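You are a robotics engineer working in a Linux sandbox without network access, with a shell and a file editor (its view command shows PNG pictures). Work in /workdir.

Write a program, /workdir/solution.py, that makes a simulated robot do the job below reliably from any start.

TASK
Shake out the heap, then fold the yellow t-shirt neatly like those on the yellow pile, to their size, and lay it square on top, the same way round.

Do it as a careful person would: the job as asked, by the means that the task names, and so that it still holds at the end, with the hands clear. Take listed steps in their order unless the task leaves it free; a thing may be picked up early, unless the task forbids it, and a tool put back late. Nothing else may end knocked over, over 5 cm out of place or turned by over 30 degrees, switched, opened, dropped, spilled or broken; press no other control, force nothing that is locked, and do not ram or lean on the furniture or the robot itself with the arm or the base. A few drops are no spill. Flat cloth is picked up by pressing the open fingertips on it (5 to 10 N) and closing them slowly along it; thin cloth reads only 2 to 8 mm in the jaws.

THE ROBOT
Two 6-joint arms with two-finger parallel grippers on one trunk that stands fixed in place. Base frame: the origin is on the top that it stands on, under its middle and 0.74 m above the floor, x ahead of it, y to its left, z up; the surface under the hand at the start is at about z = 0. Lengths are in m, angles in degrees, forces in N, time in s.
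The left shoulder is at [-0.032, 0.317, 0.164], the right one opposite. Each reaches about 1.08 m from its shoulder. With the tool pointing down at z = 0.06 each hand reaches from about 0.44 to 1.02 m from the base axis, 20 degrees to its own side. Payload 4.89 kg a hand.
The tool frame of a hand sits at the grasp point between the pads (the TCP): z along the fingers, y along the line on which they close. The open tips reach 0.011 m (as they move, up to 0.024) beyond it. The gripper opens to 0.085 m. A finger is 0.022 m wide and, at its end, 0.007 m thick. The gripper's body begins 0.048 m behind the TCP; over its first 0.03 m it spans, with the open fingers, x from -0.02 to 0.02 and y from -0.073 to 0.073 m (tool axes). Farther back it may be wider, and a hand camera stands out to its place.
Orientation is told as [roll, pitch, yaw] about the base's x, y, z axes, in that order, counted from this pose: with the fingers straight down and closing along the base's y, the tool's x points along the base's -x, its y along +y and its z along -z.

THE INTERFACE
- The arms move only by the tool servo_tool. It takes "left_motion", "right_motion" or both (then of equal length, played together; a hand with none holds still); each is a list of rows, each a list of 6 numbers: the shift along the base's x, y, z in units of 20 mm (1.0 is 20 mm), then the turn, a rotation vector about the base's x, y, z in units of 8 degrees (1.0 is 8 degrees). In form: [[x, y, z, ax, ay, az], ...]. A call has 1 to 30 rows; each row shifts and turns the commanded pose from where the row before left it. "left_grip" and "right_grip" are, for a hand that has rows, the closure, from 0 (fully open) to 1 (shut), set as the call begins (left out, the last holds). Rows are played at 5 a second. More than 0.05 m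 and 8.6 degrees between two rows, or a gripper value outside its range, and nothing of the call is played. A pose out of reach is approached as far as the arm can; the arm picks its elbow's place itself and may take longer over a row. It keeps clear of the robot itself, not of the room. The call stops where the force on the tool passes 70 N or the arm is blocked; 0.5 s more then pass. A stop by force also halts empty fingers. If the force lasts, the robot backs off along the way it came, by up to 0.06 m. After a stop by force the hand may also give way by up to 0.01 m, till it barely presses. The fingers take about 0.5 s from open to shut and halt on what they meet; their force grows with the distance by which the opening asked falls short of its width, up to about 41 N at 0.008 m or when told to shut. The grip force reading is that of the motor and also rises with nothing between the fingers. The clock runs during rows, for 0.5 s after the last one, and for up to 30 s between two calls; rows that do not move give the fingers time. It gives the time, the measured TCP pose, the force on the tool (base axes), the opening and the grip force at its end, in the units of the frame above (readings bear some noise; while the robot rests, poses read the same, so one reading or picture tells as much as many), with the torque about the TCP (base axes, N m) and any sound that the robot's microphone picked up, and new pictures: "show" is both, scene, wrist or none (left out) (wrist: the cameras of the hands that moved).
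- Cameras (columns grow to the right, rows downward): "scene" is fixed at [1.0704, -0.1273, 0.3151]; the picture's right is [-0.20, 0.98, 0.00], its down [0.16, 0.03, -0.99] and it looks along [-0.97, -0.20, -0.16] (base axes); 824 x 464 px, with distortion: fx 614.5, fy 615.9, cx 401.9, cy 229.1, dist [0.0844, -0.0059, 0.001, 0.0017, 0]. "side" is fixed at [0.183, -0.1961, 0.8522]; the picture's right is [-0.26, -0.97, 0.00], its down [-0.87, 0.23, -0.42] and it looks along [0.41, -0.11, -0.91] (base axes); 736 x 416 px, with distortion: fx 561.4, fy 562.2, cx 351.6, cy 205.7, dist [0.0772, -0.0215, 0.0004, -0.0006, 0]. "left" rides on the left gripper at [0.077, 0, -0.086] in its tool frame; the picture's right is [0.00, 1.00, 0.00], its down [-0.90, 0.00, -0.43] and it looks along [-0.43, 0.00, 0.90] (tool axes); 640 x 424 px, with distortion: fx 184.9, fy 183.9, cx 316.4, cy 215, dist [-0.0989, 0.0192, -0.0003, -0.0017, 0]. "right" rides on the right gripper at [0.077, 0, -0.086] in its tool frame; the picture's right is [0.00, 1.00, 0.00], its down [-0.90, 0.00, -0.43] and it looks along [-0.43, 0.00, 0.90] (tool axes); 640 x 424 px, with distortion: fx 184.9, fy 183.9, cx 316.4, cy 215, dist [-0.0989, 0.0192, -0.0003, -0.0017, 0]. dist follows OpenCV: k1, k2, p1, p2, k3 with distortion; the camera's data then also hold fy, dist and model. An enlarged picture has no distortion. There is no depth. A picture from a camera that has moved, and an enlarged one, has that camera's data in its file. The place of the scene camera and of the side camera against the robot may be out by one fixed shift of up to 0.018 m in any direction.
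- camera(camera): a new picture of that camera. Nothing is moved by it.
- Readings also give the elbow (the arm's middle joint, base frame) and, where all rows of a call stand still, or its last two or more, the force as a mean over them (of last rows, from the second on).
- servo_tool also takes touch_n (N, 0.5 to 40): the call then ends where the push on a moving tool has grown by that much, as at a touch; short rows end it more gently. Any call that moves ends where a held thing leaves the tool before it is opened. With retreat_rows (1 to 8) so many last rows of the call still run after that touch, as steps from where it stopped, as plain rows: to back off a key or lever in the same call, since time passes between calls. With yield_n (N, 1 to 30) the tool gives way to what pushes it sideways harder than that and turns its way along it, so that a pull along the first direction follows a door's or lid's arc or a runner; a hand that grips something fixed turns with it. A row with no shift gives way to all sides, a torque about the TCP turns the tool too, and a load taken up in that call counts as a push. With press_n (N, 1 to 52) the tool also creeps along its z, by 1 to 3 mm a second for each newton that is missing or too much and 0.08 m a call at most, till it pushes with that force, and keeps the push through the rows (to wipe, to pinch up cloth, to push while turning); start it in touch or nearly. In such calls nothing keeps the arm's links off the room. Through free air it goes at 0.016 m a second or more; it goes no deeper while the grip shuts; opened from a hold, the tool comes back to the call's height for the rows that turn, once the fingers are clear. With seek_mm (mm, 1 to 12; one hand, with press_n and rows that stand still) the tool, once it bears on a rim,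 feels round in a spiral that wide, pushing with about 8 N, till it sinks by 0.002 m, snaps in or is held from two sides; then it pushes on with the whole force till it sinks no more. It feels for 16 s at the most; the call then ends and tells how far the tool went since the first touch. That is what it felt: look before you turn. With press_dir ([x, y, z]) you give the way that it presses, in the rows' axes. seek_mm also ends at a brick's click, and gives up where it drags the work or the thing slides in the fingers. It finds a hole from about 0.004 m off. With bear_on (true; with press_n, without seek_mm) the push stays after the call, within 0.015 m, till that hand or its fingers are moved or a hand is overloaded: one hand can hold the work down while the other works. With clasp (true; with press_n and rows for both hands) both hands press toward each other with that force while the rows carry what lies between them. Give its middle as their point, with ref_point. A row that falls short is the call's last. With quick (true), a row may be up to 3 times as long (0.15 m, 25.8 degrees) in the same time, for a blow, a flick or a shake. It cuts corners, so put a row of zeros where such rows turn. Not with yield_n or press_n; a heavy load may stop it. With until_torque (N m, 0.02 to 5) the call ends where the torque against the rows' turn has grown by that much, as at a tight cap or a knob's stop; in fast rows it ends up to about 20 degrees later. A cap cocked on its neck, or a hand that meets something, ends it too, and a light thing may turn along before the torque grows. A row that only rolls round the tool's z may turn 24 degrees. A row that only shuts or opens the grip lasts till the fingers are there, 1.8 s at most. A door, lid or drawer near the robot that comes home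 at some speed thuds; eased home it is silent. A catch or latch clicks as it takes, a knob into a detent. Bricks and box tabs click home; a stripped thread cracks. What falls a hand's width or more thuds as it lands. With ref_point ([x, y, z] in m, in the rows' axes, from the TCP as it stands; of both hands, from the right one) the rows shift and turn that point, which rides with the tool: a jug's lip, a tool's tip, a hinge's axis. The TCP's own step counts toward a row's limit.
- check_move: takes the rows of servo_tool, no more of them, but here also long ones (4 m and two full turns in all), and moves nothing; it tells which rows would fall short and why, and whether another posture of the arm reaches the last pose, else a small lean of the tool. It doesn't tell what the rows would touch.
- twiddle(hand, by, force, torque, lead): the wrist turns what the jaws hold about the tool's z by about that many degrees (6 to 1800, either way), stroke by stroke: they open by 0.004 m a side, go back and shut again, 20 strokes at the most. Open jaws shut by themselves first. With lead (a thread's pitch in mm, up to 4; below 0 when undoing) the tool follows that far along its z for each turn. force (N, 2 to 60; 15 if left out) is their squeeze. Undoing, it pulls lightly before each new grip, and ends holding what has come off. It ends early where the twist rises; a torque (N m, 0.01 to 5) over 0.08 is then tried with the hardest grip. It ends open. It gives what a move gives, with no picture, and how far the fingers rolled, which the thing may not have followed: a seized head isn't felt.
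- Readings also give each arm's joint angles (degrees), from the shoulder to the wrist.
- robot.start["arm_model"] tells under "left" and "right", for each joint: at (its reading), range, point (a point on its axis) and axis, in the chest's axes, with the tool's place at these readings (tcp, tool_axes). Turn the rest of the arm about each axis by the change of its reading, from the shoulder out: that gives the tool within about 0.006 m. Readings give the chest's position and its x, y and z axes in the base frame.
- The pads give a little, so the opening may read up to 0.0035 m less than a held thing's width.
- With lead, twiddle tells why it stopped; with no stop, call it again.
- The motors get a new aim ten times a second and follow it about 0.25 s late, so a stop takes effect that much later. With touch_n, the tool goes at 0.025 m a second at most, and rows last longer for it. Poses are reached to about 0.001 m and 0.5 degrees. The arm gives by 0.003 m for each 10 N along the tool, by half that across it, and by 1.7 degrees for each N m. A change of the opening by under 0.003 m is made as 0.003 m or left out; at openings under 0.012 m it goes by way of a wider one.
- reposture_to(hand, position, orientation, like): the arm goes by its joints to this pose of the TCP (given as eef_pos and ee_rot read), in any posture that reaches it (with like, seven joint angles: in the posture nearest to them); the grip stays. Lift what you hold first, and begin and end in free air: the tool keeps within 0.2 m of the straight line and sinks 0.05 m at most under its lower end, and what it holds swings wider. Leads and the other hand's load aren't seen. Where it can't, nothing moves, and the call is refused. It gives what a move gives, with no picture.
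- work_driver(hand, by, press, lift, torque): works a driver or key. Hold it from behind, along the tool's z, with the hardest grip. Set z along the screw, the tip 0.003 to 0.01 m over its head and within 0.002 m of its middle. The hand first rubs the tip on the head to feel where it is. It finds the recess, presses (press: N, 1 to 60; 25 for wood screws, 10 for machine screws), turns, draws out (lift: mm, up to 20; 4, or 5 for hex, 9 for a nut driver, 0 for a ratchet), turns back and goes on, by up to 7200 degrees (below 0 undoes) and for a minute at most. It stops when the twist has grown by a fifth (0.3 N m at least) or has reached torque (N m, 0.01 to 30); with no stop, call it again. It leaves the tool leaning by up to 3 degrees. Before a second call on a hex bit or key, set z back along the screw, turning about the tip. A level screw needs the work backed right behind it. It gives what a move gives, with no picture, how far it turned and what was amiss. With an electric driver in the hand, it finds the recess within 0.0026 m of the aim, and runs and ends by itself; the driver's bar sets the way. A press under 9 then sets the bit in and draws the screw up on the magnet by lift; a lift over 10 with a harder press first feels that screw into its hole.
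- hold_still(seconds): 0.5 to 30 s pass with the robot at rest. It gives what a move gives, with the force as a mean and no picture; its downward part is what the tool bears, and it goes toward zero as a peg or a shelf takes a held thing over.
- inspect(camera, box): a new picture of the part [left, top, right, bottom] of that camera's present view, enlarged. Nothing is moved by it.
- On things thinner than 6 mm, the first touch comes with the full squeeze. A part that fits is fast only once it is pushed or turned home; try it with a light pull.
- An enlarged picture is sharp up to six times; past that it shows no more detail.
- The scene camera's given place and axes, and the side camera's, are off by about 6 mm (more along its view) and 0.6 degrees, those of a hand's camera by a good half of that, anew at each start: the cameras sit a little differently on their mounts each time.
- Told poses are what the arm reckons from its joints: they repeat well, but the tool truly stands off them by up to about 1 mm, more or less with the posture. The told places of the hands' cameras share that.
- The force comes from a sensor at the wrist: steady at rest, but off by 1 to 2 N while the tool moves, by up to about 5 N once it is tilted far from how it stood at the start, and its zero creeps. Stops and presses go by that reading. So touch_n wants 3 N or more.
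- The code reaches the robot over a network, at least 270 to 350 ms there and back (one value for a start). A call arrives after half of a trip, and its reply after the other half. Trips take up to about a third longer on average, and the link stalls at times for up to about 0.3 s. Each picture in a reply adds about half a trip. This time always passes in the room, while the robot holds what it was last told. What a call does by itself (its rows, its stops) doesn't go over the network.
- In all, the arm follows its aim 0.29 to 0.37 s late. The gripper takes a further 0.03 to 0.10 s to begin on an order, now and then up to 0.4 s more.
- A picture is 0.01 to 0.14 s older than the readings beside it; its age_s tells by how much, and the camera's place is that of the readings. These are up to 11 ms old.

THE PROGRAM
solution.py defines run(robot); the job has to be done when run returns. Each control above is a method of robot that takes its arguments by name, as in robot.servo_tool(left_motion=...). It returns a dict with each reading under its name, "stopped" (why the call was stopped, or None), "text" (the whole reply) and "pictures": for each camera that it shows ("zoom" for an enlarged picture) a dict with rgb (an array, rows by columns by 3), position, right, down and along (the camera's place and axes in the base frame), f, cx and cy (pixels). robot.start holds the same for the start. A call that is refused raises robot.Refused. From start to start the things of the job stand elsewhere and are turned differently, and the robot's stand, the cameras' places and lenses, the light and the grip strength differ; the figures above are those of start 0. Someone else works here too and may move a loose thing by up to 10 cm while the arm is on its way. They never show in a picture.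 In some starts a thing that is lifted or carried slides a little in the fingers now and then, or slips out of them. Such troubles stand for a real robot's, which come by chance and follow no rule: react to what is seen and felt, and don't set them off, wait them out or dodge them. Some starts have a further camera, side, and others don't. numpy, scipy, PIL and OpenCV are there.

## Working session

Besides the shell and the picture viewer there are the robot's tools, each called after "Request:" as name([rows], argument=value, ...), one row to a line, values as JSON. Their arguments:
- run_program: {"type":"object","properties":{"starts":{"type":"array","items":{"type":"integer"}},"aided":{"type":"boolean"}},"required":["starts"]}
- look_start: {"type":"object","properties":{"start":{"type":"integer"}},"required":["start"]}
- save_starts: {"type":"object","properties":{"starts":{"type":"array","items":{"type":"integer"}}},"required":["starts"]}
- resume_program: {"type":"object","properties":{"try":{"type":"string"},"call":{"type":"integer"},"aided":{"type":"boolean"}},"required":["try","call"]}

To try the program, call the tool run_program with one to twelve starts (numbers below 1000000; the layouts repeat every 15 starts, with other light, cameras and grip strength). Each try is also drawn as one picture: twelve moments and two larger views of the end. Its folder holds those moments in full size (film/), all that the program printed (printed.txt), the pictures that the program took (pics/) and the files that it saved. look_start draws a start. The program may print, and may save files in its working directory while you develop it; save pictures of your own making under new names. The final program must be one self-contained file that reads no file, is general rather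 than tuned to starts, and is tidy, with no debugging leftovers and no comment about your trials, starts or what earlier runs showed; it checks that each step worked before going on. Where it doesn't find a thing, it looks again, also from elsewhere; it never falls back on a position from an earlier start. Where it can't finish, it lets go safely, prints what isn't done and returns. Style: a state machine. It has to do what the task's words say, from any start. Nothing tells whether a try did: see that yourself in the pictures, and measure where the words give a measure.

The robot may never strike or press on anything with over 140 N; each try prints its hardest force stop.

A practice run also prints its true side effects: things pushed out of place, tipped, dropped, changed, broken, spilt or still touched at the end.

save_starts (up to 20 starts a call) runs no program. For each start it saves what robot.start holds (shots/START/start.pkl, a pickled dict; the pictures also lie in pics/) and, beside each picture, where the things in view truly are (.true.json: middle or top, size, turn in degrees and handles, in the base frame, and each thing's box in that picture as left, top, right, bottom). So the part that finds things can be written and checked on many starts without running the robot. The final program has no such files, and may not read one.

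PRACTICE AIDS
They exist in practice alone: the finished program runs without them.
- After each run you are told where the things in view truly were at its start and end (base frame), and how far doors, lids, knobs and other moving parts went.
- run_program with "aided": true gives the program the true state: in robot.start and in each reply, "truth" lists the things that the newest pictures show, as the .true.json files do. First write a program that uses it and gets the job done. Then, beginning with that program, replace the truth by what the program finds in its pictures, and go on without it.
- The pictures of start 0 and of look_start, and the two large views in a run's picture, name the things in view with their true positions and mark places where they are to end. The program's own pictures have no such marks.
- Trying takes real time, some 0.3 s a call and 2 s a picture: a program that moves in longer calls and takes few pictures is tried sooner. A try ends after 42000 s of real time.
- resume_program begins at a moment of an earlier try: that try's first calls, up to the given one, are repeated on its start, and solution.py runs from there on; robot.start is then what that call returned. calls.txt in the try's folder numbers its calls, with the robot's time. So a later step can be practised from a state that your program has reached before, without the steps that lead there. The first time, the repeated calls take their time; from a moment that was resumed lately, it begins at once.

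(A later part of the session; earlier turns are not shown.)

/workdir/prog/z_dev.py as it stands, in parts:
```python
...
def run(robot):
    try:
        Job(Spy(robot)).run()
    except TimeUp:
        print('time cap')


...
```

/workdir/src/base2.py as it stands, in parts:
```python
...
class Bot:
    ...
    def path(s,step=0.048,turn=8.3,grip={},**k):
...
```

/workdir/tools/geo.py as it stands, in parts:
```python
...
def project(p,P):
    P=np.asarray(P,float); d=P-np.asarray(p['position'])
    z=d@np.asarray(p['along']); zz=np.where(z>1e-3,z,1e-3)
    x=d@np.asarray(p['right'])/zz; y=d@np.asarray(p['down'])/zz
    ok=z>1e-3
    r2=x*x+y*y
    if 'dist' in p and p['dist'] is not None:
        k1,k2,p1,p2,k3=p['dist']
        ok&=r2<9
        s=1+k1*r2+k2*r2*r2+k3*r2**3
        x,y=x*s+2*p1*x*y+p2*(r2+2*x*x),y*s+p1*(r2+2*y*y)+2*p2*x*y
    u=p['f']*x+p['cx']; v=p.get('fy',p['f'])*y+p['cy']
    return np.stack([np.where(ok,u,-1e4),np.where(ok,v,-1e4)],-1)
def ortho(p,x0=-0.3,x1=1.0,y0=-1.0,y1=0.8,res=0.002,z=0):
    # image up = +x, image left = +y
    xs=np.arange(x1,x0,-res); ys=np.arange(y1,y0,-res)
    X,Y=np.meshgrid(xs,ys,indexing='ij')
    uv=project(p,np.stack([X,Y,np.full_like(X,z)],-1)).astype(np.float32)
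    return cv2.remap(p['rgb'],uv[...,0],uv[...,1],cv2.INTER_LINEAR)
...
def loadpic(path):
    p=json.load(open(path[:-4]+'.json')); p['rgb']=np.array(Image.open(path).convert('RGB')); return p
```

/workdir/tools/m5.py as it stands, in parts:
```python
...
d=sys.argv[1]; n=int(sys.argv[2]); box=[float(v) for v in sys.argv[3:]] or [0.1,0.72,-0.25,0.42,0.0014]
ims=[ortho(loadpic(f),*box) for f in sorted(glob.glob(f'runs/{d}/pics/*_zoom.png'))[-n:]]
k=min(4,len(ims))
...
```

```bash
cd /workdir; for s in 151 156; do echo == $s; grep -v TRUTH runs/021_start$s/log.txt | grep -v rehearse | cut -c1-220 | sed -n 1,48p; done; cat runs/021_start150/log.txt | cut -c1-250
```

```text
== 151
== SURVEY 0.0
#1 t=2.2  l=[0.42,0.26,0.42] [0,-10,0] w=0.0853 F=[1,0,0] r=[0.419,-0.26,0.421] [0,-10,0] w=0.0853 F=[1,-1,0]
#2 t=4.4  l=[0.33,0.26,0.421] [0,32,0] w=0.0853 F=[-2,2,1] r=[0.33,-0.26,0.42] [0,32,0] w=0.0853 F=[0,0,1]
   floor 0 0 1 0.427
   floor 1 0 1 0.2644
   floor 1 0 2 0.5484
   floor 1 0 3 -0.2468
   floor 1 2 3 -0.0786
   floor 2 2 3 0.1017
edges [(0, 0.744, False), (90, 0.488, False), (180, 0.04, False), (-90, 1.0, True)]
#3 t=7.5  l=[0.42,0.3,0.28] [0,0,0] w=0.0853 F=[0,0,0] r=[0.211,-0.145,0.357] [-13,7,-3] w=0.0853 F=[0,0,0]
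#4 inspect
pile [0.1504, -0.2225] 160.641 0.18 0.215 0.0411
site 0.0151 [0.245, 0.008] 1
site 0.0164 [0.235, 0.088] 1
chosen [0.245, 0.0076] 0.641
== SHAKE 7.5
#5 t=10.8  l=[0.284,0.34,0.454] [0,0,0] w=0.0853 F=[0,1,0] r=[0.42,-0.1,0.28] [0,0,0] w=0.0853 F=[0,0,0]
#6 inspect
#7 t=15.0  l=[0.376,0.413,0.024] [0,0,-77] w=0.0475 F=[-1,1,5] r=[0.42,-0.48,0.28] [0,0,0] w=0.0853 F=[0,-1,0]
#8 t=16.7  l=[0.376,0.413,0.026] [0,0,-76] w=0.0025 F=[-2,0,11] r=[0.42,-0.48,0.28] [0,0,0] w=0.0853 F=[0,0,0]
#9 t=20.6  l=[0.462,0.269,0.556] [0,0,1] w=0.0025 F=[0,0,-1] r=[0.42,-0.48,0.28] [0,0,0] w=0.0853 F=[0,0,0]
#10 t=23.0  l=[0.462,0.269,0.555] [0,0,1] w=0.0025 F=[0,1,-1] r=[0.42,-0.48,0.28] [0,0,0] w=0.0853 F=[0,-1,0]
#11 t=26.9  l=[0.467,-0.191,0.036] [0,0,1] w=0.0025 F=[0,1,0] r=[0.42,-0.48,0.28] [0,0,0] w=0.0853 F=[0,-1,0]
#12 t=28.8  l=[0.467,-0.191,0.096] [0,0,1] w=0.0325 F=[0,1,0] r=[0.42,-0.48,0.28] [0,0,0] w=0.0853 F=[0,-1,0]
== SPREAD 28.8
#13 t=31.6  l=[0.461,0.009,0.456] [0,0,0] w=0.0853 F=[1,1,-1] r=[0.42,-0.48,0.28] [0,0,0] w=0.0853 F=[0,-1,0]
#14 inspect
line [0.467, -0.2219] [0.501, 0.2441] 0.4672
#15 t=35.4  l=[0.498,0.227,0.026] [0,0,-11] w=0.0475 F=[-1,1,2] r=[0.466,-0.206,0.024] [0,0,3] w=0.0473 F=[0,0,4]
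#16 t=36.8  l=[0.498,0.227,0.025] [0,0,-11] w=0.0475 F=[-1,1,6] r=[0.466,-0.205,0.023] [0,0,3] w=0.0473 F=[0,-1,6]
#17 t=39.1  l=[0.498,0.226,0.028] [-1,0,-11] w=0.0047 F=[0,-2,8] r=[0.467,-0.205,0.026] [1,0,3] w=0.0027 F=[1,3,8]
#18 t=42.0  l=[0.511,0.224,0.383] [0,0,-6] w=0.0045 F=[1,0,-1] r=[0.516,-0.203,0.384] [0,0,8] w=0.0027 F=[0,0,0]
#19 t=43.6 stopped in row 4 (right hand): the force on the tool changed by as much as was asked; the  l=[0.511,0.234,0.383] [0,0,-6] w=0.0045 F=[0,-1,-1] r=[0.517,-0.214,0.383] [0,0,8] w=0.0027 F=[1,2,0]
#20 t=45.5  l=[0.511,0.235,0.383] [0,0,-6] w=0.0045 F=[0,-1,-1] r=[0.516,-0.214,0.383] [0,0,8] w=0.0027 F=[0,2,0]
#21 t=47.4 stopped in row 6 (right hand): the force on the tool passed its limit at 143 N (the readin l=[0.698,0.231,0.36] [0,-2,-6] w=0.0045 F=[-1,-1,2] r=[0.695,-0.206,0.375] [0,0,8] w=0.0027 F=[-4,-1,0]
!! TROUBLE Trouble('stopped in row 6 (right hand): the force on the tool passed its limit at 143 N (the readings are from after the stop); the commanded pose is now the measured one')
#22 t=51.5  l=[0.498,0.229,0.038] [0,1,-11] w=0.0045 F=[0,0,0] r=[0.466,-0.205,0.039] [0,0,3] w=0.0027 F=[0,0,1]
#23 t=53.4  l=[0.499,0.229,0.098] [0,1,-11] w=0.0315 F=[0,1,-1] r=[0.466,-0.206,0.099] [0,0,3] w=0.0315 F=[0,0,0]
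== SPREAD 53.4
#24 t=56.2  l=[0.466,0.013,0.453] [0,1,0] w=0.0853 F=[0,1,0] r=[0.42,-0.3,0.28] [0,0,0] w=0.0315 F=[0,-1,0]
#25 inspect
line [0.465, -0.2197] [0.505, 0.2463] 0.4677
#26 t=60.0  l=[0.501,0.231,0.024] [-1,0,-14] w=0.048 F=[0,0,10] r=[0.465,-0.204,0.024] [0,0,1] w=0.0467 F=[0,0,4]
#27 t=61.7  l=[0.502,0.23,0.027] [-1,0,-14] w=0.0047 F=[-1,-2,9] r=[0.465,-0.203,0.027] [0,0,1] w=0.0025 F=[1,2,6]
#28 t=64.4  l=[0.511,0.225,0.384] [0,1,-9] w=0.0047 F=[0,-1,-1] r=[0.516,-0.203,0.384] [0,0,6] w=0.0025 F=[0,0,-1]
#29 t=66.2 stopped in row 5 (right hand): the force on the tool changed by as much as was asked; the  l=[0.512,0.236,0.384] [0,1,-9] w=0.0047 F=[0,-2,-1] r=[0.516,-0.215,0.383] [0,0,6] w=0.0025 F=[0,2,0]
#30 t=68.0  l=[0.511,0.236,0.384] [0,1,-9] w=0.0047 F=[0,-2,0] r=[0.516,-0.215,0.383] [0,0,6] w=0.0025 F=[0,2,0]
== 156
== SURVEY 0.0
#1 t=2.3  l=[0.42,0.26,0.421] [0,-10,0] w=0.0851 F=[0,0,0] r=[0.419,-0.26,0.42] [0,-10,0] w=0.0851 F=[0,0,0]
#2 t=4.9  l=[0.33,0.26,0.42] [0,32,0] w=0.0851 F=[-1,0,1] r=[0.33,-0.26,0.42] [0,32,0] w=0.0851 F=[1,0,0]
   floor 0 0 1 0.3507
   floor 1 0 1 0.1683
   floor 1 0 2 0.4749
   floor 1 2 3 0.109
   floor 2 2 3 0.0903
edges [(0, 0.744, False), (90, 0.544, False), (180, 0.04, False), (-90, 0.936, True)]
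#3 t=8.4  l=[0.42,0.3,0.281] [0,0,0] w=0.0851 F=[-1,0,1] r=[0.155,-0.186,0.365] [0,0,0] w=0.0851 F=[0,-1,0]
#4 inspect
pile [0.1419, -0.1888] -166.373 0.1759 0.2122 0.0362
site 0.0144 [0.235, 0.016] 4
site 0.0164 [0.221, 0.009] 14
chosen [0.2354, 0.0164] 3.627
== SHAKE 8.4
#5 t=12.9  l=[0.273,0.367,0.454] [0,0,0] w=0.0851 F=[-1,0,1] r=[0.419,-0.1,0.28] [0,0,0] w=0.0851 F=[0,-1,0]
#6 inspect
#7 t=17.4  l=[0.381,0.402,0.025] [0,0,80] w=0.0481 F=[-1,-1,7] r=[0.42,-0.48,0.28] [0,0,0] w=0.0851 F=[0,0,0]
#8 t=19.6  l=[0.382,0.402,0.028] [0,0,80] w=0.0029 F=[0,0,8] r=[0.42,-0.48,0.28] [0,0,0] w=0.0851 F=[0,0,0]
#9 t=23.5  l=[0.438,0.29,0.554] [0,0,4] w=0.0029 F=[0,0,0] r=[0.42,-0.48,0.28] [0,0,0] w=0.0851 F=[0,-1,0]
#10 t=26.1  l=[0.438,0.29,0.554] [0,0,4] w=0.0029 F=[-1,0,0] r=[0.42,-0.48,0.28] [0,0,0] w=0.0851 F=[-1,0,1]
#11 t=30.1  l=[0.466,-0.168,0.035] [0,0,4] w=0.0029 F=[0,0,1] r=[0.42,-0.48,0.28] [0,0,0] w=0.0851 F=[0,0,1]
#12 t=32.3  l=[0.466,-0.169,0.095] [0,0,4] w=0.0315 F=[0,0,1] r=[0.42,-0.48,0.28] [0,0,0] w=0.0851 F=[0,0,1]
== SPREAD 32.3
#13 t=35.3  l=[0.449,0.03,0.456] [0,0,0] w=0.0851 F=[0,0,1] r=[0.42,-0.48,0.28] [0,0,0] w=0.0851 F=[0,0,1]
#14 inspect
line [0.471, -0.1937] [0.419, 0.2743] 0.4709
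#15 t=39.7  l=[0.424,0.26,0.026] [0,0,24] w=0.0481 F=[-1,0,8] r=[0.469,-0.178,0.025] [0,0,8] w=0.0477 F=[-1,-1,6]
#16 t=42.0  l=[0.424,0.259,0.028] [0,0,24] w=0.0044 F=[0,-2,10] r=[0.47,-0.177,0.028] [0,0,8] w=0.004 F=[0,1,8]
#17 t=44.9  l=[0.49,0.249,0.385] [0,0,22] w=0.0044 F=[-1,0,0] r=[0.517,-0.183,0.384] [0,0,6] w=0.0036 F=[-1,0,0]
#18 t=47.1 stopped in row 6 (left hand): the force on the tool changed by as much as was asked; the c l=[0.489,0.268,0.384] [0,0,22] w=0.0044 F=[0,-2,0] r=[0.519,-0.202,0.384] [0,0,6] w=0.0036 F=[0,2,0]
#19 t=49.2  l=[0.488,0.268,0.384] [0,0,22] w=0.0044 F=[-1,-2,0] r=[0.518,-0.201,0.383] [0,0,6] w=0.0036 F=[-1,2,0]
#20 t=51.3 stopped in row 6 (right hand): the force on the tool passed its limit at 134 N (the readin l=[0.669,0.275,0.37] [0,0,22] w=0.0044 F=[-1,-1,1] r=[0.696,-0.183,0.371] [0,0,6] w=0.0036 F=[-1,1,0]
!! TROUBLE Trouble('stopped in row 6 (right hand): the force on the tool passed its limit at 134 N (the readings are from after the stop); the commanded pose is now the measured one')
#21 t=55.7  l=[0.425,0.26,0.04] [0,0,24] w=0.0044 F=[0,0,1] r=[0.469,-0.178,0.039] [0,0,8] w=0.0036 F=[0,-1,0]
#22 t=57.8  l=[0.424,0.26,0.1] [0,0,24] w=0.0325 F=[-1,0,0] r=[0.469,-0.179,0.099] [0,0,8] w=0.0315 F=[0,0,0]
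== SPREAD 57.8
#23 t=60.8  l=[0.419,0.3,0.281] [0,0,0] w=0.0325 F=[0,0,0] r=[0.467,0.05,0.454] [0,0,0] w=0.0851 F=[-1,0,-1]
#24 inspect
line [0.4768, -0.1947] [0.4128, 0.2773] 0.4763
#25 t=65.0  l=[0.42,0.262,0.026] [0,0,28] w=0.0477 F=[-2,0,6] r=[0.472,-0.181,0.025] [0,0,21] w=0.0481 F=[-2,-1,7]
#26 t=67.1  l=[0.421,0.262,0.028] [0,0,28] w=0.0032 F=[0,0,7] r=[0.472,-0.18,0.028] [0,0,21] w=0.0047 F=[0,2,8]
#27 t=70.2  l=[0.49,0.252,0.384] [0,0,26] w=0.0032 F=[-1,0,0] r=[0.517,-0.186,0.383] [0,0,18] w=0.0044 F=[0,0,0]
#28 t=72.3 stopped in row 6 (left hand): the force on the tool changed by as much as was asked; the c l=[0.488,0.269,0.383] [0,0,26] w=0.0032 F=[0,-3,1] r=[0.519,-0.203,0.384] [0,0,18] w=0.0044 F=[0,2,0]
#29 t=74.4  l=[0.488,0.268,0.384] [0,0,26] w=0.0032 F=[0,-4,1] r=[0.518,-0.203,0.383] [0,0,18] w=0.0044 F=[0,2,0]
#30 t=76.6 stopped in row 7 (right hand): the force on the tool passed its limit at 185 N (the readin l=[0.674,0.275,0.358] [0,0,25] w=0.0032 F=[-2,-2,2] r=[0.698,-0.184,0.363] [-1,-2,18] w=0.0044 F=[0,2,0]
!! TROUBLE Trouble('stopped in row 7 (right hand): the force on the tool passed its limit at 185 N (the readings are from after the stop); the commanded pose is now the measured one')
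== SURVEY 0.0
#1 t=2.2 stopped in row 8 (right hand): the arm was blocked (forearm on something outside); the com l=[0.432,0.177,0.379] [-1,-8,0] w=0.0853 F=[0,0,1] r=[0.432,-0.346,0.386] [0,-8,0] w=0.0853 F=[0,0,0]
!! TROUBLE Trouble('stopped in row 8 (right hand): the arm was blocked (forearm on something outside); the commanded pose is now the measured one')
== SURVEY 2.2
#2 t=3.8 stopped in row 3 (right hand): the arm was blocked (forearm on something outside); the com l=[0.43,0.21,0.388] [-1,-8,0] w=0.0853 F=[0,0,0] r=[0.431,-0.346,0.39] [0,-8,-1] w=0.0853 F=[0,0,0]
!! TROUBLE Trouble('stopped in row 3 (right hand): the arm was blocked (forearm on something outside); the commanded pose is now the measured one')
== SURVEY 3.8
#3 t=5.2 stopped in row 2 (right hand): the arm was blocked (forearm on something outside); the com l=[0.431,0.208,0.387] [-1,-8,0] w=0.0853 F=[-1,0,1] r=[0.431,-0.347,0.391] [0,-7,-1] w=0.0853 F=[0,0,0]
!! TROUBLE Trouble('stopped in row 2 (right hand): the arm was blocked (forearm on something outside); the commanded pose is now the measured one')
== SURVEY 5.2
#4 t=6.6 stopped in row 2 (right hand): the arm was blocked (forearm on something outside); the com l=[0.43,0.21,0.389] [-1,-8,0] w=0.0853 F=[0,1,0] r=[0.431,-0.346,0.391] [0,-8,-1] w=0.0853 F=[0,0,0]
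!! TROUBLE Trouble('stopped in row 2 (right hand): the arm was blocked (forearm on something outside); the commanded pose is now the measured one')
== SURVEY 6.6
#5 t=8.2 stopped in row 3 (right hand): the arm was blocked (forearm on something outside); the com l=[0.428,0.242,0.397] [-1,-8,0] w=0.0853 F=[0,0,1] r=[0.431,-0.345,0.395] [0,-8,-1] w=0.0853 F=[0,0,0]
!! TROUBLE Trouble('stopped in row 3 (right hand): the arm was blocked (forearm on something outside); the commanded pose is now the measured one')
#6 t=9.6 stopped in row 2 (right hand): the arm was blocked (forearm on something outside); the com l=[0.428,0.242,0.394] [-1,-8,0] w=0.0853 F=[0,1,0] r=[0.431,-0.346,0.392] [0,-7,-2] w=0.0853 F=[0,0,0]
```

View /workdir/runs/021_start151/film.png

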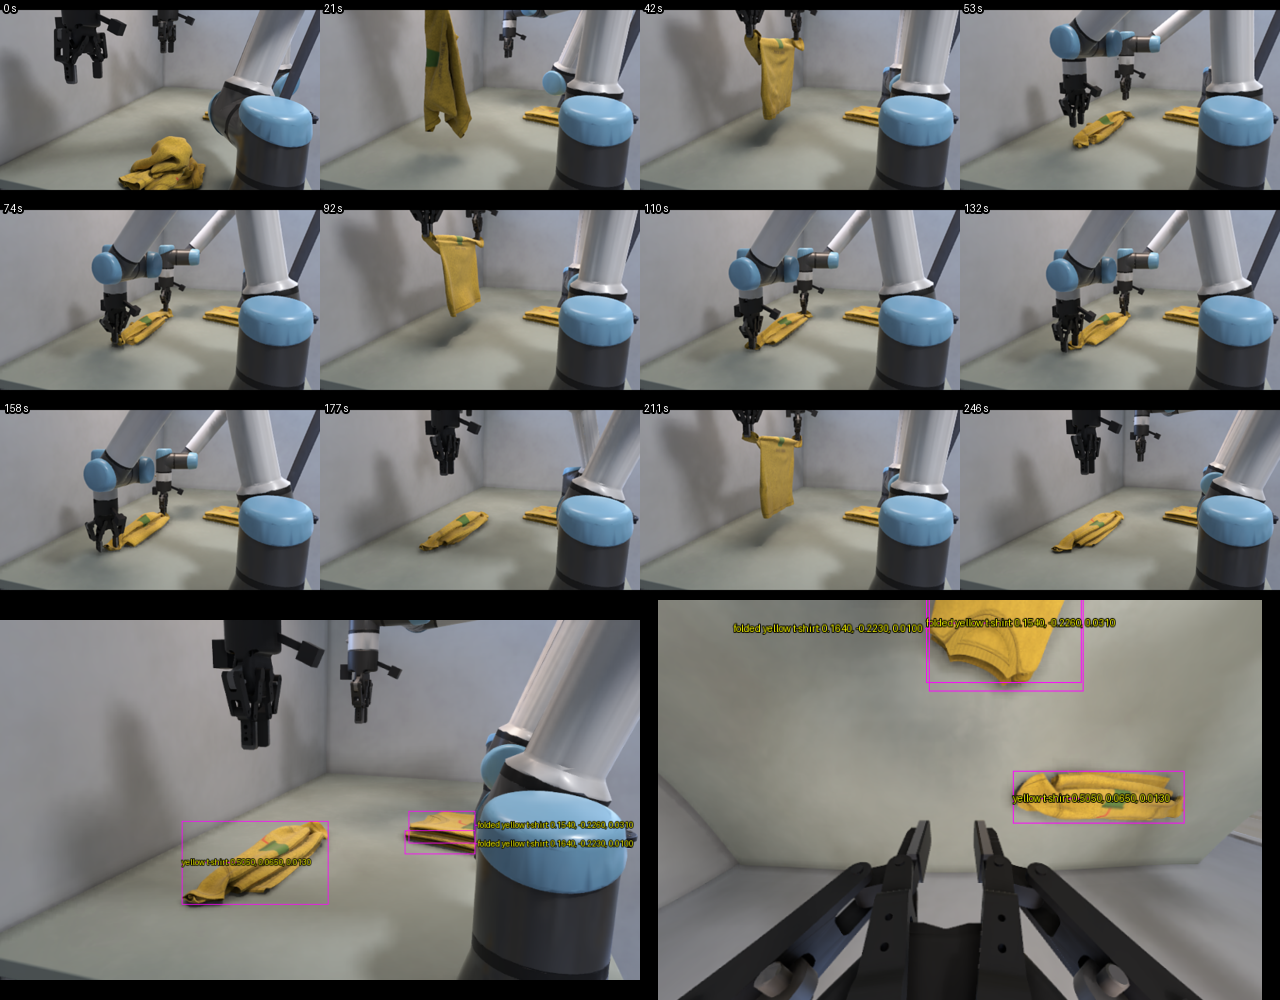

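```bash
cd /workdir; for s in 152 153 154 155 157 159 161 163 164; do echo "######## $s"; grep -vE 'TRUTH|rehearse|^#|^site|floor|collar' runs/021_start$s/log.txt | cut -c1-170 | tr '\n' '|' | sed 's/|== /\n/g' | sed 's/|  */ | /g'; echo; done
```

```text
######## 152
== SURVEY 0.0|edges [(0, 0.744, False), (90, 0.488, False), (180, 0.04, False), (-90, 1.0, True)]|pile [0.1202, -0.2334] 174.0531 0.1835 0.2163 0.0336|chosen [0.2255, 0.0548] 4.0531
SHAKE 9.5
SPREAD 32.9|line [0.457, -0.1436] [0.435, 0.3144] 0.4585
FLATTEN 54.5|see 0.0009 0.0113 -0.1018 0.1482 0.0 0.4067 7.9501 -96.1927|hold hem False [0.2255, 0.0548] 4.0531 0.0004
FLATTEN 78.9|see 0.0014 0.0014 -0.0098 0.4373 0.317 0.0 4.1565 4.1032
FOLD_SIDES 82.0 | sides 0.4367 [(0.151, 0.136), (0.187, 0.183), (0.197, 0.186), (0.157, 0.164), (0.158, 0.162), (0.159, 0.158)] | marks 1 [[0.1108, 0.176, 0.0968], [0.4167, 0.139, 0.1098]]
FOLD_SIDES 93.8 | sides 0.4377 [(0.085, 0.129), (0.088, 0.178), (0.089, 0.182), (0.093, 0.157), (0.099, 0.151), (0.103, 0.147)] | marks -1 [[0.1109, 0.169, 0.0995], [0.4177, 0.132, 0.0878]]
FOLD_SIDES 113.0 | sides 0.4383 [(0.088, 0.084), (0.089, 0.083), (0.088, 0.083), (0.089, 0.086), (0.092, 0.086), (0.092, 0.084)]
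FOLD_HALF 115.8
STACK 134.8 | packet 0.22 [0.184, 0.183, 0.184, 0.183, 0.181] 0.9304|pile again (array([ 0.1207, -0.2339]), 173.8, 0.183, 0.217) | left behind 1 0.0 1.0 | left behind 1 0.0 0.0 | left behind -1 0.0 0.0 | left behind -1 0.0 1.0
CHECK 165.1 | check [-0.0182, -0.0267, 0.0019, -0.0046] -0.0127 0.1326 0.1457 0.8696 1.2267
SHAKE 168.7 | TEXT clock: 176.4|left_eef_pos: [0.1898, -0.0598, 0.175]|left_ee_rot: [0.3, 0.2, -64.1]|left_force: [0.6, 0.1, 0.3]|left_moment: [-0.04, 0.08, -0.02]|left_grip_width: 0.0473|left_finger_force: 0.1|left_joint angles: [59.4, 3.7, 0.0, 112.2, 115.7, 90.3, -4.7]|left_elbow: [0.0679, 0.393, 0.588]|left hand out of reach, approached as far as the arm can: row 17 (row 17: the arm would meet the other arm; sho|!! TROUBLE Trouble('the left arm fell short')
SHAKE 176.4
SPREAD 208.2|line [0.521, -0.1816] [0.363, 0.2164] 0.4282
FLATTEN 232.6|see 0.0019 0.0098 0.0152 0.4073 0.2 0.5317 59.4506 82.8064|hold hem False [0.2255, 0.0548] 4.0531 0.0028
FLATTEN 256.9|see 0.0023 0.0014 -0.0245 0.431 0.301 0.9217 3.0769 2.8033|hold shoulders True [0.4629, -0.1446] 93.4282 0.001
FLATTEN 284.9|see 0.0052 0.0075 0.0837 0.0246 0.0 0.0 -86.8751 80.3597
SHAKE 288.5|
######## 153
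== SURVEY 0.0|edges [(0, 0.736, True), (90, 0.544, True), (180, 0.048, False), (-90, 0.944, True)]|pile [0.1255, -0.1789] -177.2737 0.1766 0.212 0.0349|chosen [0.2252, 0.0498] 2.7263
SHAKE 8.6
SPREAD 36.4|line [0.465, -0.1498] [0.485, 0.3262] 0.4764
FLATTEN 60.8|see 0.0083 0.0019 -0.0002 0.3132 0.127 0.89 -176.4944 134.4674|hold shoulders True [0.2252, 0.0498] 2.7263 0.004
FLATTEN 90.8|see 0.0051 0.0073 -0.0162 0.3516 0.148 0.0 -9.0769 9.593
SHAKE 93.6
SPREAD 119.3|line [0.461, -0.1558] [0.501, 0.3302] 0.4876
FLATTEN 143.5|see 0.0096 0.0041 0.0821 0.1717 0.0 0.02 -175.2485 -134.9755|hold shoulders False [0.333, 0.2666] -66.1246 0.0043
FLATTEN 172.9|see 0.004 0.0044 0.0014 0.415 0.298 0.9383 -73.4706 -69.8818|hold shoulders True [0.2252, 0.0498] 2.7263 0.0073
FLATTEN 205.2|see 0.0065 0.0078 -0.2026 0.1941 0.0 0.0 177.127 93.5069
SHAKE 208.1
SPREAD 230.2|line [0.461, -0.1538] [0.433, 0.2982] 0.4529
FLATTEN 253.1|see 0.0038 0.009 0.0442 0.0121 0.0 0.0 -49.8129 129.5837|hold hem False [0.2252, 0.0498] 2.7263 0.0041
FLATTEN 279.4|see 0.0018 0.0044 0.016 0.4122 0.273 0.0 2.9089 1.1967|hold shoulders False [0.2252, 0.0498] 2.7263 0.0019|
######## 154
== SURVEY 0.0|edges [(0, 0.736, True), (90, 0.536, False), (-180, 0.04, False), (-89, 0.944, True)]|pile [0.152, -0.1921] 180.0 0.174 0.212 0.0321|chosen [0.235, 0.07] -0.0
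SHAKE 8.3
SPREAD 32.6|line [0.457, -0.154] [0.441, 0.326] 0.4803
FLATTEN 56.2|see 0.007 0.0022 0.0109 0.3212 0.133 0.995 -175.4 138.0566|hold shoulders True [0.235, 0.07] -0.0 0.0038
FLATTEN 85.2|see 0.0019 0.0082 -0.2087 0.1645 0.0 0.0 0.5519 -84.1749|hold hem False [0.235, 0.07] -0.0 0.0
FLATTEN 108.1|see 0.0012 0.0021 -0.0033 0.4307 0.304 0.0 -0.0771 0.4115
FOLD_SIDES 111.2 | sides 0.4283 [(0.161, 0.146), (0.188, 0.21), (0.177, 0.193), (0.155, 0.156), (0.152, 0.155), (0.15, 0.154)] | marks 1 [[0.1074, 0.173, 0.092], [0.4083, 0.14, 0.105]]
FOLD_SIDES 122.3 | sides 0.43 [(0.085, 0.129), (0.089, 0.2), (0.092, 0.185), (0.097, 0.142), (0.1, 0.137), (0.105, 0.131)] | marks -1 [[0.1104, 0.188, 0.096], [0.41, 0.115, 0.083]]
FOLD_SIDES 141.1 | sides 0.436 [(0.088, 0.082), (0.089, 0.084), (0.091, 0.082), (0.094, 0.085), (0.096, 0.083), (0.097, 0.078)]
FOLD_HALF 144.1
STACK 163.1 | packet 0.2193 [0.169, 0.171, 0.179, 0.178, 0.177] 0.9249|pile again (array([ 0.1515, -0.1919]), 178.8, 0.176, 0.211) | left behind 1 0.0 1.0 | left behind 1 0.0 0.0 | left behind -1 0.0 0.0 | left behind -1 0.0 1.0
CHECK 195.6 | check [-0.0125, -0.0157, 0.0001, -0.0017] -0.006 0.1281 0.1402 0.9075 1.2317|
######## 155
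== SURVEY 0.0|edges [(0, 0.744, True), (90, 0.544, False), (-180, 0.048, False), (-89, 0.952, True)]|pile [0.115, -0.1864] 172.875 0.1779 0.2131 0.0417|chosen [0.2353, 0.0292] 2.875
SHAKE 7.9
SPREAD 31.3|line [0.471, -0.1837] [0.511, 0.3043] 0.4896
FLATTEN 53.8|see 0.0099 0.0031 0.0469 0.3071 0.111 0.915 -174.7281 146.1221|hold shoulders True [0.2353, 0.0292] 2.875 0.0034
FLATTEN 82.5|see 0.001 0.0097 0.0543 0.0193 0.0 0.0 5.4839 176.9427|hold hem False [0.2353, 0.0292] 2.875 0.0003
FLATTEN 105.7|see 0.0014 0.0018 -0.0219 0.4358 0.31 0.0 2.2943 1.4975
FOLD_SIDES 108.8 | sides 0.4343 [(0.162, 0.131), (0.231, 0.189), (0.22, 0.188), (0.158, 0.158), (0.159, 0.155), (0.153, 0.156)] | marks 1 [[0.1216, 0.224, 0.0999], [0.4143, 0.139, 0.1069]]
FOLD_SIDES 127.1 | sides 0.436 [(0.087, 0.127), (0.091, 0.187), (0.093, 0.185), (0.098, 0.154), (0.1, 0.15), (0.101, 0.145)] | marks -1 [[0.112, 0.176, 0.0909], [0.416, 0.133, 0.0849]]
FOLD_SIDES 140.7 | sides 0.4383 [(0.085, 0.089), (0.088, 0.092), (0.087, 0.091), (0.086, 0.092), (0.084, 0.093), (0.081, 0.093)]
FOLD_HALF 143.9
STACK 158.6 | packet 0.2203 [0.176, 0.178, 0.179, 0.177, 0.176] 0.9279|pile again (array([ 0.1143, -0.1871]), 173.8, 0.177, 0.213) | left behind 1 0.0 1.0 | left behind 1 0.0 0.0 | left behind -1 0.0 0.0 | left behind -1 0.0 1.0
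CHECK 190.4 | check [-0.0097, -0.0245, 0.007, -0.0018] -0.0063 0.129 0.1419 0.8944 1.2717
SHAKE 194.3
SPREAD 223.9|line [0.533, -0.1817] [0.373, 0.0803] 0.307
FLATTEN 250.3|see 0.005 0.0077 0.1217 0.1378 0.0 0.0 48.7961 162.4909
SHAKE 254.0
SPREAD 277.2|line [0.479, -0.1897] [0.481, 0.2763] 0.466|
######## 157
== SURVEY 0.0|edges [(0, 0.632, True), (90, 0.544, False), (180, 0.152, False), (-90, 0.928, True)]|pile [0.0142, -0.1701] 167.4712 0.1733 0.2087 0.0476|chosen [0.1252, 0.0795] -2.5288
SHAKE 8.8
SPREAD 33.2|line [0.317, -0.1542] [0.391, 0.2998] 0.46
FLATTEN 56.1|see 0.0017 0.0081 -0.0517 0.0202 0.0 0.52 -2.3416 -172.4504|hold hem False [0.1252, 0.0795] -2.5288 0.0001
FLATTEN 83.4|see 0.0017 0.0015 -0.0075 0.4408 0.308 0.0 -1.7767 -2.2514
FOLD_SIDES 86.5 | sides 0.439 [(0.16, 0.15), (0.19, 0.19), (0.192, 0.198), (0.159, 0.164), (0.159, 0.16), (0.153, 0.154)] | marks 1 [[0.1093, 0.179, 0.0917], [0.419, 0.135, 0.1047]]
FOLD_SIDES 99.0 | sides 0.4347 [(0.09, 0.137), (0.095, 0.183), (0.098, 0.189), (0.102, 0.155), (0.105, 0.148), (0.101, 0.14)] | marks -1 [[0.1119, 0.174, 0.0833], [0.4147, 0.123, 0.0827]]
FOLD_SIDES 113.4 | sides 0.4347 [(0.09, 0.075), (0.093, 0.076), (0.093, 0.079), (0.094, 0.083), (0.092, 0.091), (0.088, 0.093)]
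FOLD_HALF 116.2
STACK 136.3 | packet 0.2013 [0.181, 0.176, 0.181, 0.181, 0.183] 0.9128|pile again (array([ 0.0141, -0.1701]), 167.8, 0.173, 0.208) | left behind 1 0.0 1.0 | left behind 1 0.0 0.0 | left behind -1 0.0 0.0 | left behind -1 0.0 1.0
CHECK 167.8
SHAKE 171.9 | TEXT clock: 200.4|left_eef_pos: [0.3494, 0.6813, 0.2787]|left_ee_rot: [0.1, 0.0, -0.2]|left_force: [0.4, 0.3, 0.1]|left_moment: [-0.04, 0.05, -0.01]|left_grip_width: 0.0325|left_finger_force: 0.0|left_joint angles: [-62.1, -16.8, 0.0, 114.2, 97.5, 90.1, -62.3]|left_elbow: [0.009, 0.3079, 0.5711]|right_eef_pos: [0.3495, 0.303, 0.4524]|right_ee_rot: [15.3, -14.8, -5.1]|right_force: [-0.9, -0.4, 0.5]|righ|!! TROUBLE Trouble('the right arm fell short')
SHAKE 211.0|!! TROUBLE Trouble('stopped in row 1 (left hand): the force on the tool passed its limit at 70 N (the readings are from after the stop); the commanded pose is now the mea
SHAKE 232.6 | TEXT clock: 256.1|left_eef_pos: [0.4205, 0.4796, 0.279]|left_ee_rot: [-0.1, -0.2, -0.2]|left_force: [-0.3, 0.3, -0.3]|left_moment: [-0.04, -0.05, -0.01]|left_grip_width: 0.0853|left_finger_force: 0.1|left_joint angles: [-31.0, -20.7, 0.0, 116.7, 96.0, 89.8, -31.2]|left_elbow: [-0.0649, 0.3361, 0.5609]|right_eef_pos: [0.3528, 0.369, 0.55]|right_ee_rot: [30.6, -14.4, -6.4]|right_force: [-0.3, -0.9, 1.2]||!! TROUBLE Trouble('the right arm fell short')
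SHAKE 266.5|!! TROUBLE Trouble('the cloth is not in the fingers')
SHAKE 286.6|
######## 159
== SURVEY 0.0|edges [(0, 0.74, True), (90, 0.544, False), (-180, 0.052, False), (-89, 0.952, True)]|pile [0.1269, -0.196] 177.5633 0.1766 0.2107 0.0336|chosen [0.2352, 0.0191] -2.4367
SHAKE 8.4
SPREAD 31.3|line [0.439, -0.2102] [0.443, 0.2658] 0.476
FLATTEN 56.0|see 0.0014 0.0085 -0.0504 0.0194 0.0 0.1083 -6.1846 -176.8417|hold hem False [0.2352, 0.0191] -2.4367 0.0003
FLATTEN 80.0|see 0.0012 0.0021 0.0092 0.4376 0.316 0.0 -3.6735 -2.4439
FOLD_SIDES 83.0 | sides 0.4373 [(0.126, 0.152), (0.216, 0.186), (0.199, 0.191), (0.16, 0.163), (0.157, 0.163), (0.155, 0.16)] | marks 1 [[0.121, 0.199, 0.0993], [0.4173, 0.141, 0.1063]]
FOLD_SIDES 95.6 | sides 0.4307 [(0.08, 0.145), (0.081, 0.185), (0.08, 0.184), (0.083, 0.156), (0.086, 0.155), (0.092, 0.152)] | marks -1 [[0.1107, 0.171, 0.1016], [0.4107, 0.136, 0.0896]]
FOLD_SIDES 110.2 | sides 0.432 [(0.079, 0.087), (0.078, 0.088), (0.076, 0.087), (0.074, 0.09), (0.075, 0.089), (0.077, 0.086)]
FOLD_HALF 113.2
STACK 133.6 | packet 0.2253 [0.171, 0.173, 0.167, 0.171, 0.174] 0.9449|pile again (array([ 0.1276, -0.1957]), 177.6, 0.176, 0.211) | left behind 1 0.0 1.0 | left behind 1 0.0 0.0 | left behind -1 0.0 0.0 | left behind -1 0.0 1.0
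CHECK 166.6 | check [-0.0117, -0.015, -0.0038, -0.0013] -0.0059 0.1347 0.1407 0.9113 1.125|
######## 161
== SURVEY 0.0|edges [(0, 0.744, True), (90, 0.54, False), (-180, 0.044, False), (-89, 0.96, True)]|pile [0.1414, -0.1857] -173.0888 0.1803 0.2171 0.0391|chosen [0.2353, 0.0416] -3.0888
SHAKE 10.6
SPREAD 33.5|line [0.443, -0.1903] [0.397, 0.2877] 0.4802
FLATTEN 56.4|see 0.0083 0.0026 0.0062 0.3113 0.122 0.805 178.6971 128.6244|hold shoulders True [0.2353, 0.0416] -3.0888 0.0043
FLATTEN 86.8|see 0.0018 0.008 0.0001 0.3415 0.16 0.0 -18.9711 6.3254|hold hem False [0.2353, 0.0416] -3.0888 0.0009
FLATTEN 115.1|see 0.0019 0.0032 -0.0029 0.4445 0.317 0.0 -3.423 -3.2764
FOLD_SIDES 119.1 | sides 0.4407 [(0.151, 0.152), (0.205, 0.236), (0.204, 0.22), (0.162, 0.158), (0.158, 0.159), (0.156, 0.161)] | marks 1 [[0.1072, 0.191, 0.1011], [0.4207, 0.142, 0.1081]]
FOLD_SIDES 132.5 | sides 0.4433 [(0.1, 0.141), (0.103, 0.218), (0.104, 0.221), (0.109, 0.151), (0.111, 0.149), (0.112, 0.148)] | marks -1 [[0.1263, 0.22, 0.0891], [0.4233, 0.131, 0.0861]]
FOLD_SIDES 154.1 | sides 0.4433 [(0.101, 0.079), (0.102, 0.082), (0.101, 0.082), (0.102, 0.084), (0.1, 0.086), (0.095, 0.088)]
FOLD_HALF 157.2
STACK 173.3 | packet 0.2163 [0.189, 0.187, 0.187, 0.186, 0.184] 0.942|pile again (array([ 0.1413, -0.1851]), -173.9, 0.181, 0.216) | left behind 1 0.0 1.0 | left behind 1 0.0 0.0 | left behind -1 0.0 0.0 | left behind -1 0.0 1.0
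CHECK 206.5 | check [-0.0088, -0.0121, 0.0048, -0.0013] 0.0018 0.1453 0.1439 0.9382 1.1717|
######## 163
== SURVEY 0.0|edges [(0, 0.744, True), (90, 0.544, False), (180, 0.04, False), (-90, 0.944, True)]|pile [0.1409, -0.1868] 165.4655 0.1795 0.2164 0.0351|chosen [0.2357, 0.047] -4.5345
SHAKE 7.9
SPREAD 30.8|line [0.429, -0.1904] [0.513, 0.2376] 0.4362
FLATTEN 54.7|see 0.0101 0.0036 -0.0061 0.3014 0.115 0.9083 175.9977 122.2344|hold shoulders True [0.2357, 0.047] -4.5345 0.0045
FLATTEN 85.2|see 0.002 0.0092 0.0919 0.3404 0.0 0.0 -27.3733 -20.2117|hold hem False [0.2357, 0.047] -4.5345 0.0013
FLATTEN 108.3|see 0.0015 0.0025 0.0117 0.4357 0.316 0.0 -3.8581 -1.4388
FOLD_SIDES 111.4 | sides 0.434 [(0.136, 0.151), (0.192, 0.196), (0.187, 0.205), (0.159, 0.16), (0.157, 0.16), (0.154, 0.161)] | marks 1 [[0.1106, 0.178, 0.0947], [0.414, 0.141, 0.1077]]
FOLD_SIDES 123.1 | sides 0.438 [(0.085, 0.136), (0.093, 0.187), (0.096, 0.193), (0.102, 0.147), (0.106, 0.145), (0.106, 0.142)] | marks -1 [[0.1154, 0.175, 0.0895], [0.418, 0.124, 0.0857]]
FOLD_SIDES 137.9 | sides 0.4373 [(0.083, 0.088), (0.089, 0.09), (0.09, 0.091), (0.091, 0.093), (0.091, 0.095), (0.086, 0.094)]
FOLD_HALF 141.0
STACK 159.6 | packet 0.219 [0.179, 0.184, 0.185, 0.187, 0.191] 0.9263|pile again (array([ 0.1404, -0.1869]), 165.5, 0.179, 0.216) | left behind 1 0.0 1.0 | left behind 1 0.0 0.0 | left behind -1 0.0 0.0 | left behind -1 0.0 1.0
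CHECK 190.6 | check [-0.0158, -0.019, 0.0034, -0.002] -0.0107 0.1387 0.1442 0.8937 1.1217|
######## 164
== SURVEY 0.0|edges [(1, 0.752, True), (91, 0.536, False), (-179, 0.0, False), (-89, 0.952, True)]|pile [0.1368, -0.1752] 180.0 0.174 0.21 0.0423|chosen [0.245, 0.04] -0.0
SHAKE 8.0
SPREAD 35.8|line [0.439, -0.194] [0.423, 0.266] 0.4603
FLATTEN 58.2|see 0.0016 0.0101 0.0588 0.0205 0.0 0.4183 -0.2077 171.2349|hold hem False [0.245, 0.04] -0.0 0.0
FLATTEN 82.2|see 0.0012 0.0019 -0.0023 0.4344 0.313 0.0 0.5342 -0.1559
FOLD_SIDES 85.2 | sides 0.4327 [(0.148, 0.151), (0.217, 0.188), (0.21, 0.187), (0.159, 0.162), (0.157, 0.16), (0.155, 0.158)] | marks 1 [[0.1229, 0.204, 0.098], [0.4127, 0.142, 0.105]]
FOLD_SIDES 103.5 | sides 0.437 [(0.09, 0.134), (0.096, 0.181), (0.099, 0.177), (0.101, 0.15), (0.107, 0.144), (0.109, 0.14)] | marks -1 [[0.1092, 0.167, 0.083], [0.417, 0.122, 0.083]]
FOLD_SIDES 118.2 | sides 0.436 [(0.089, 0.076), (0.094, 0.077), (0.094, 0.077), (0.094, 0.081), (0.098, 0.083), (0.096, 0.081)]
FOLD_HALF 121.4
STACK 135.9 | packet 0.223 [0.183, 0.181, 0.181, 0.184, 0.185] 0.949|pile again (array([ 0.1368, -0.1752]), -180.0, 0.172, 0.208) | left behind 1 0.0 1.0 | left behind 1 0.0 0.0 | left behind -1 0.0 0.0 | left behind -1 0.0 1.0
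CHECK 168.7 | check [-0.0, -0.024, 0.006, -0.002] 0.0123 0.1271 0.1389 0.9081 1.1733
SHAKE 172.7
SPREAD 203.8|line [0.443, -0.194] [0.483, 0.08] 0.2769
SHAKE 209.6
SPREAD 229.9|line [0.453, -0.19] [0.405, 0.214] 0.4068
FLATTEN 251.8|see 0.0113 0.0013 -0.1779 0.2369 0.0 0.0 -65.2849 -126.7822|hold shoulders False [0.245, 0.04] -0.0 0.0191
FLATTEN 283.4|see 0.0032 0.0027 0.0119 0.4245 0.301 0.0 -2.3844 0.3492
FOLD_SIDES 289.2 | sides 0.426 [(0.133, 0.146), (0.178, 0.158), (0.189, 0.166), (0.149, 0.156), (0.148, 0.157), (0.15, 0.151)] | marks 1 [[0.1302, 0.181, 0.091], [0.406, 0.137, 0.104]]|
```

```bash
cd /workdir; cat > tools/m6.py <<'EOF'
import sys,glob;sys.path.insert(0,'tools')
from geo import *
# usage: m6.py out cols res run... : all zooms of the runs, each run starting a new row
out=sys.argv[1]; n=int(sys.argv[2]); res=float(sys.argv[3]); rows=[]; H,W=int(0.56/res),int(0.62/res)
for d in sys.argv[4:]:
    d,_,r=d.partition(':'); sl=slice(*[int(x) if x else None for x in r.split(':')]) if r else slice(1,None)
    ims=[]
    for f in sorted(glob.glob(f'runs/{d}/pics/*_zoom.png'))[sl]:
        p=loadpic(f); P=np.array(p['position']); A=np.array(p['along']); c=P-A*P[2]/A[2]
        a=np.array([0.33*A[2],0,0])*0; c=P[:2]+(c[:2]-P[:2])*0.32
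        im=ortho(p,c[0]-0.29,c[0]+0.28,c[1]-0.32,c[1]+0.31,res)[:H,:W].copy()
        cv2.putText(im,d[4:].replace('start','')+':'+f.split('/')[-1][:3],(2,12),0,.45,(255,0,0)); ims.append(im)
    while len(ims)%n: ims.append(np.zeros((H,W,3),np.uint8))
    rows+=[np.hstack(ims[i:i+n]) for i in range(0,len(ims),n)]
Image.fromarray(np.vstack(rows)).save(out)
EOF
python tools/m6.py view/o.png 7 0.0026 021_start152 021_start153 021_start155 021_start164
```

```text
(no output)
```

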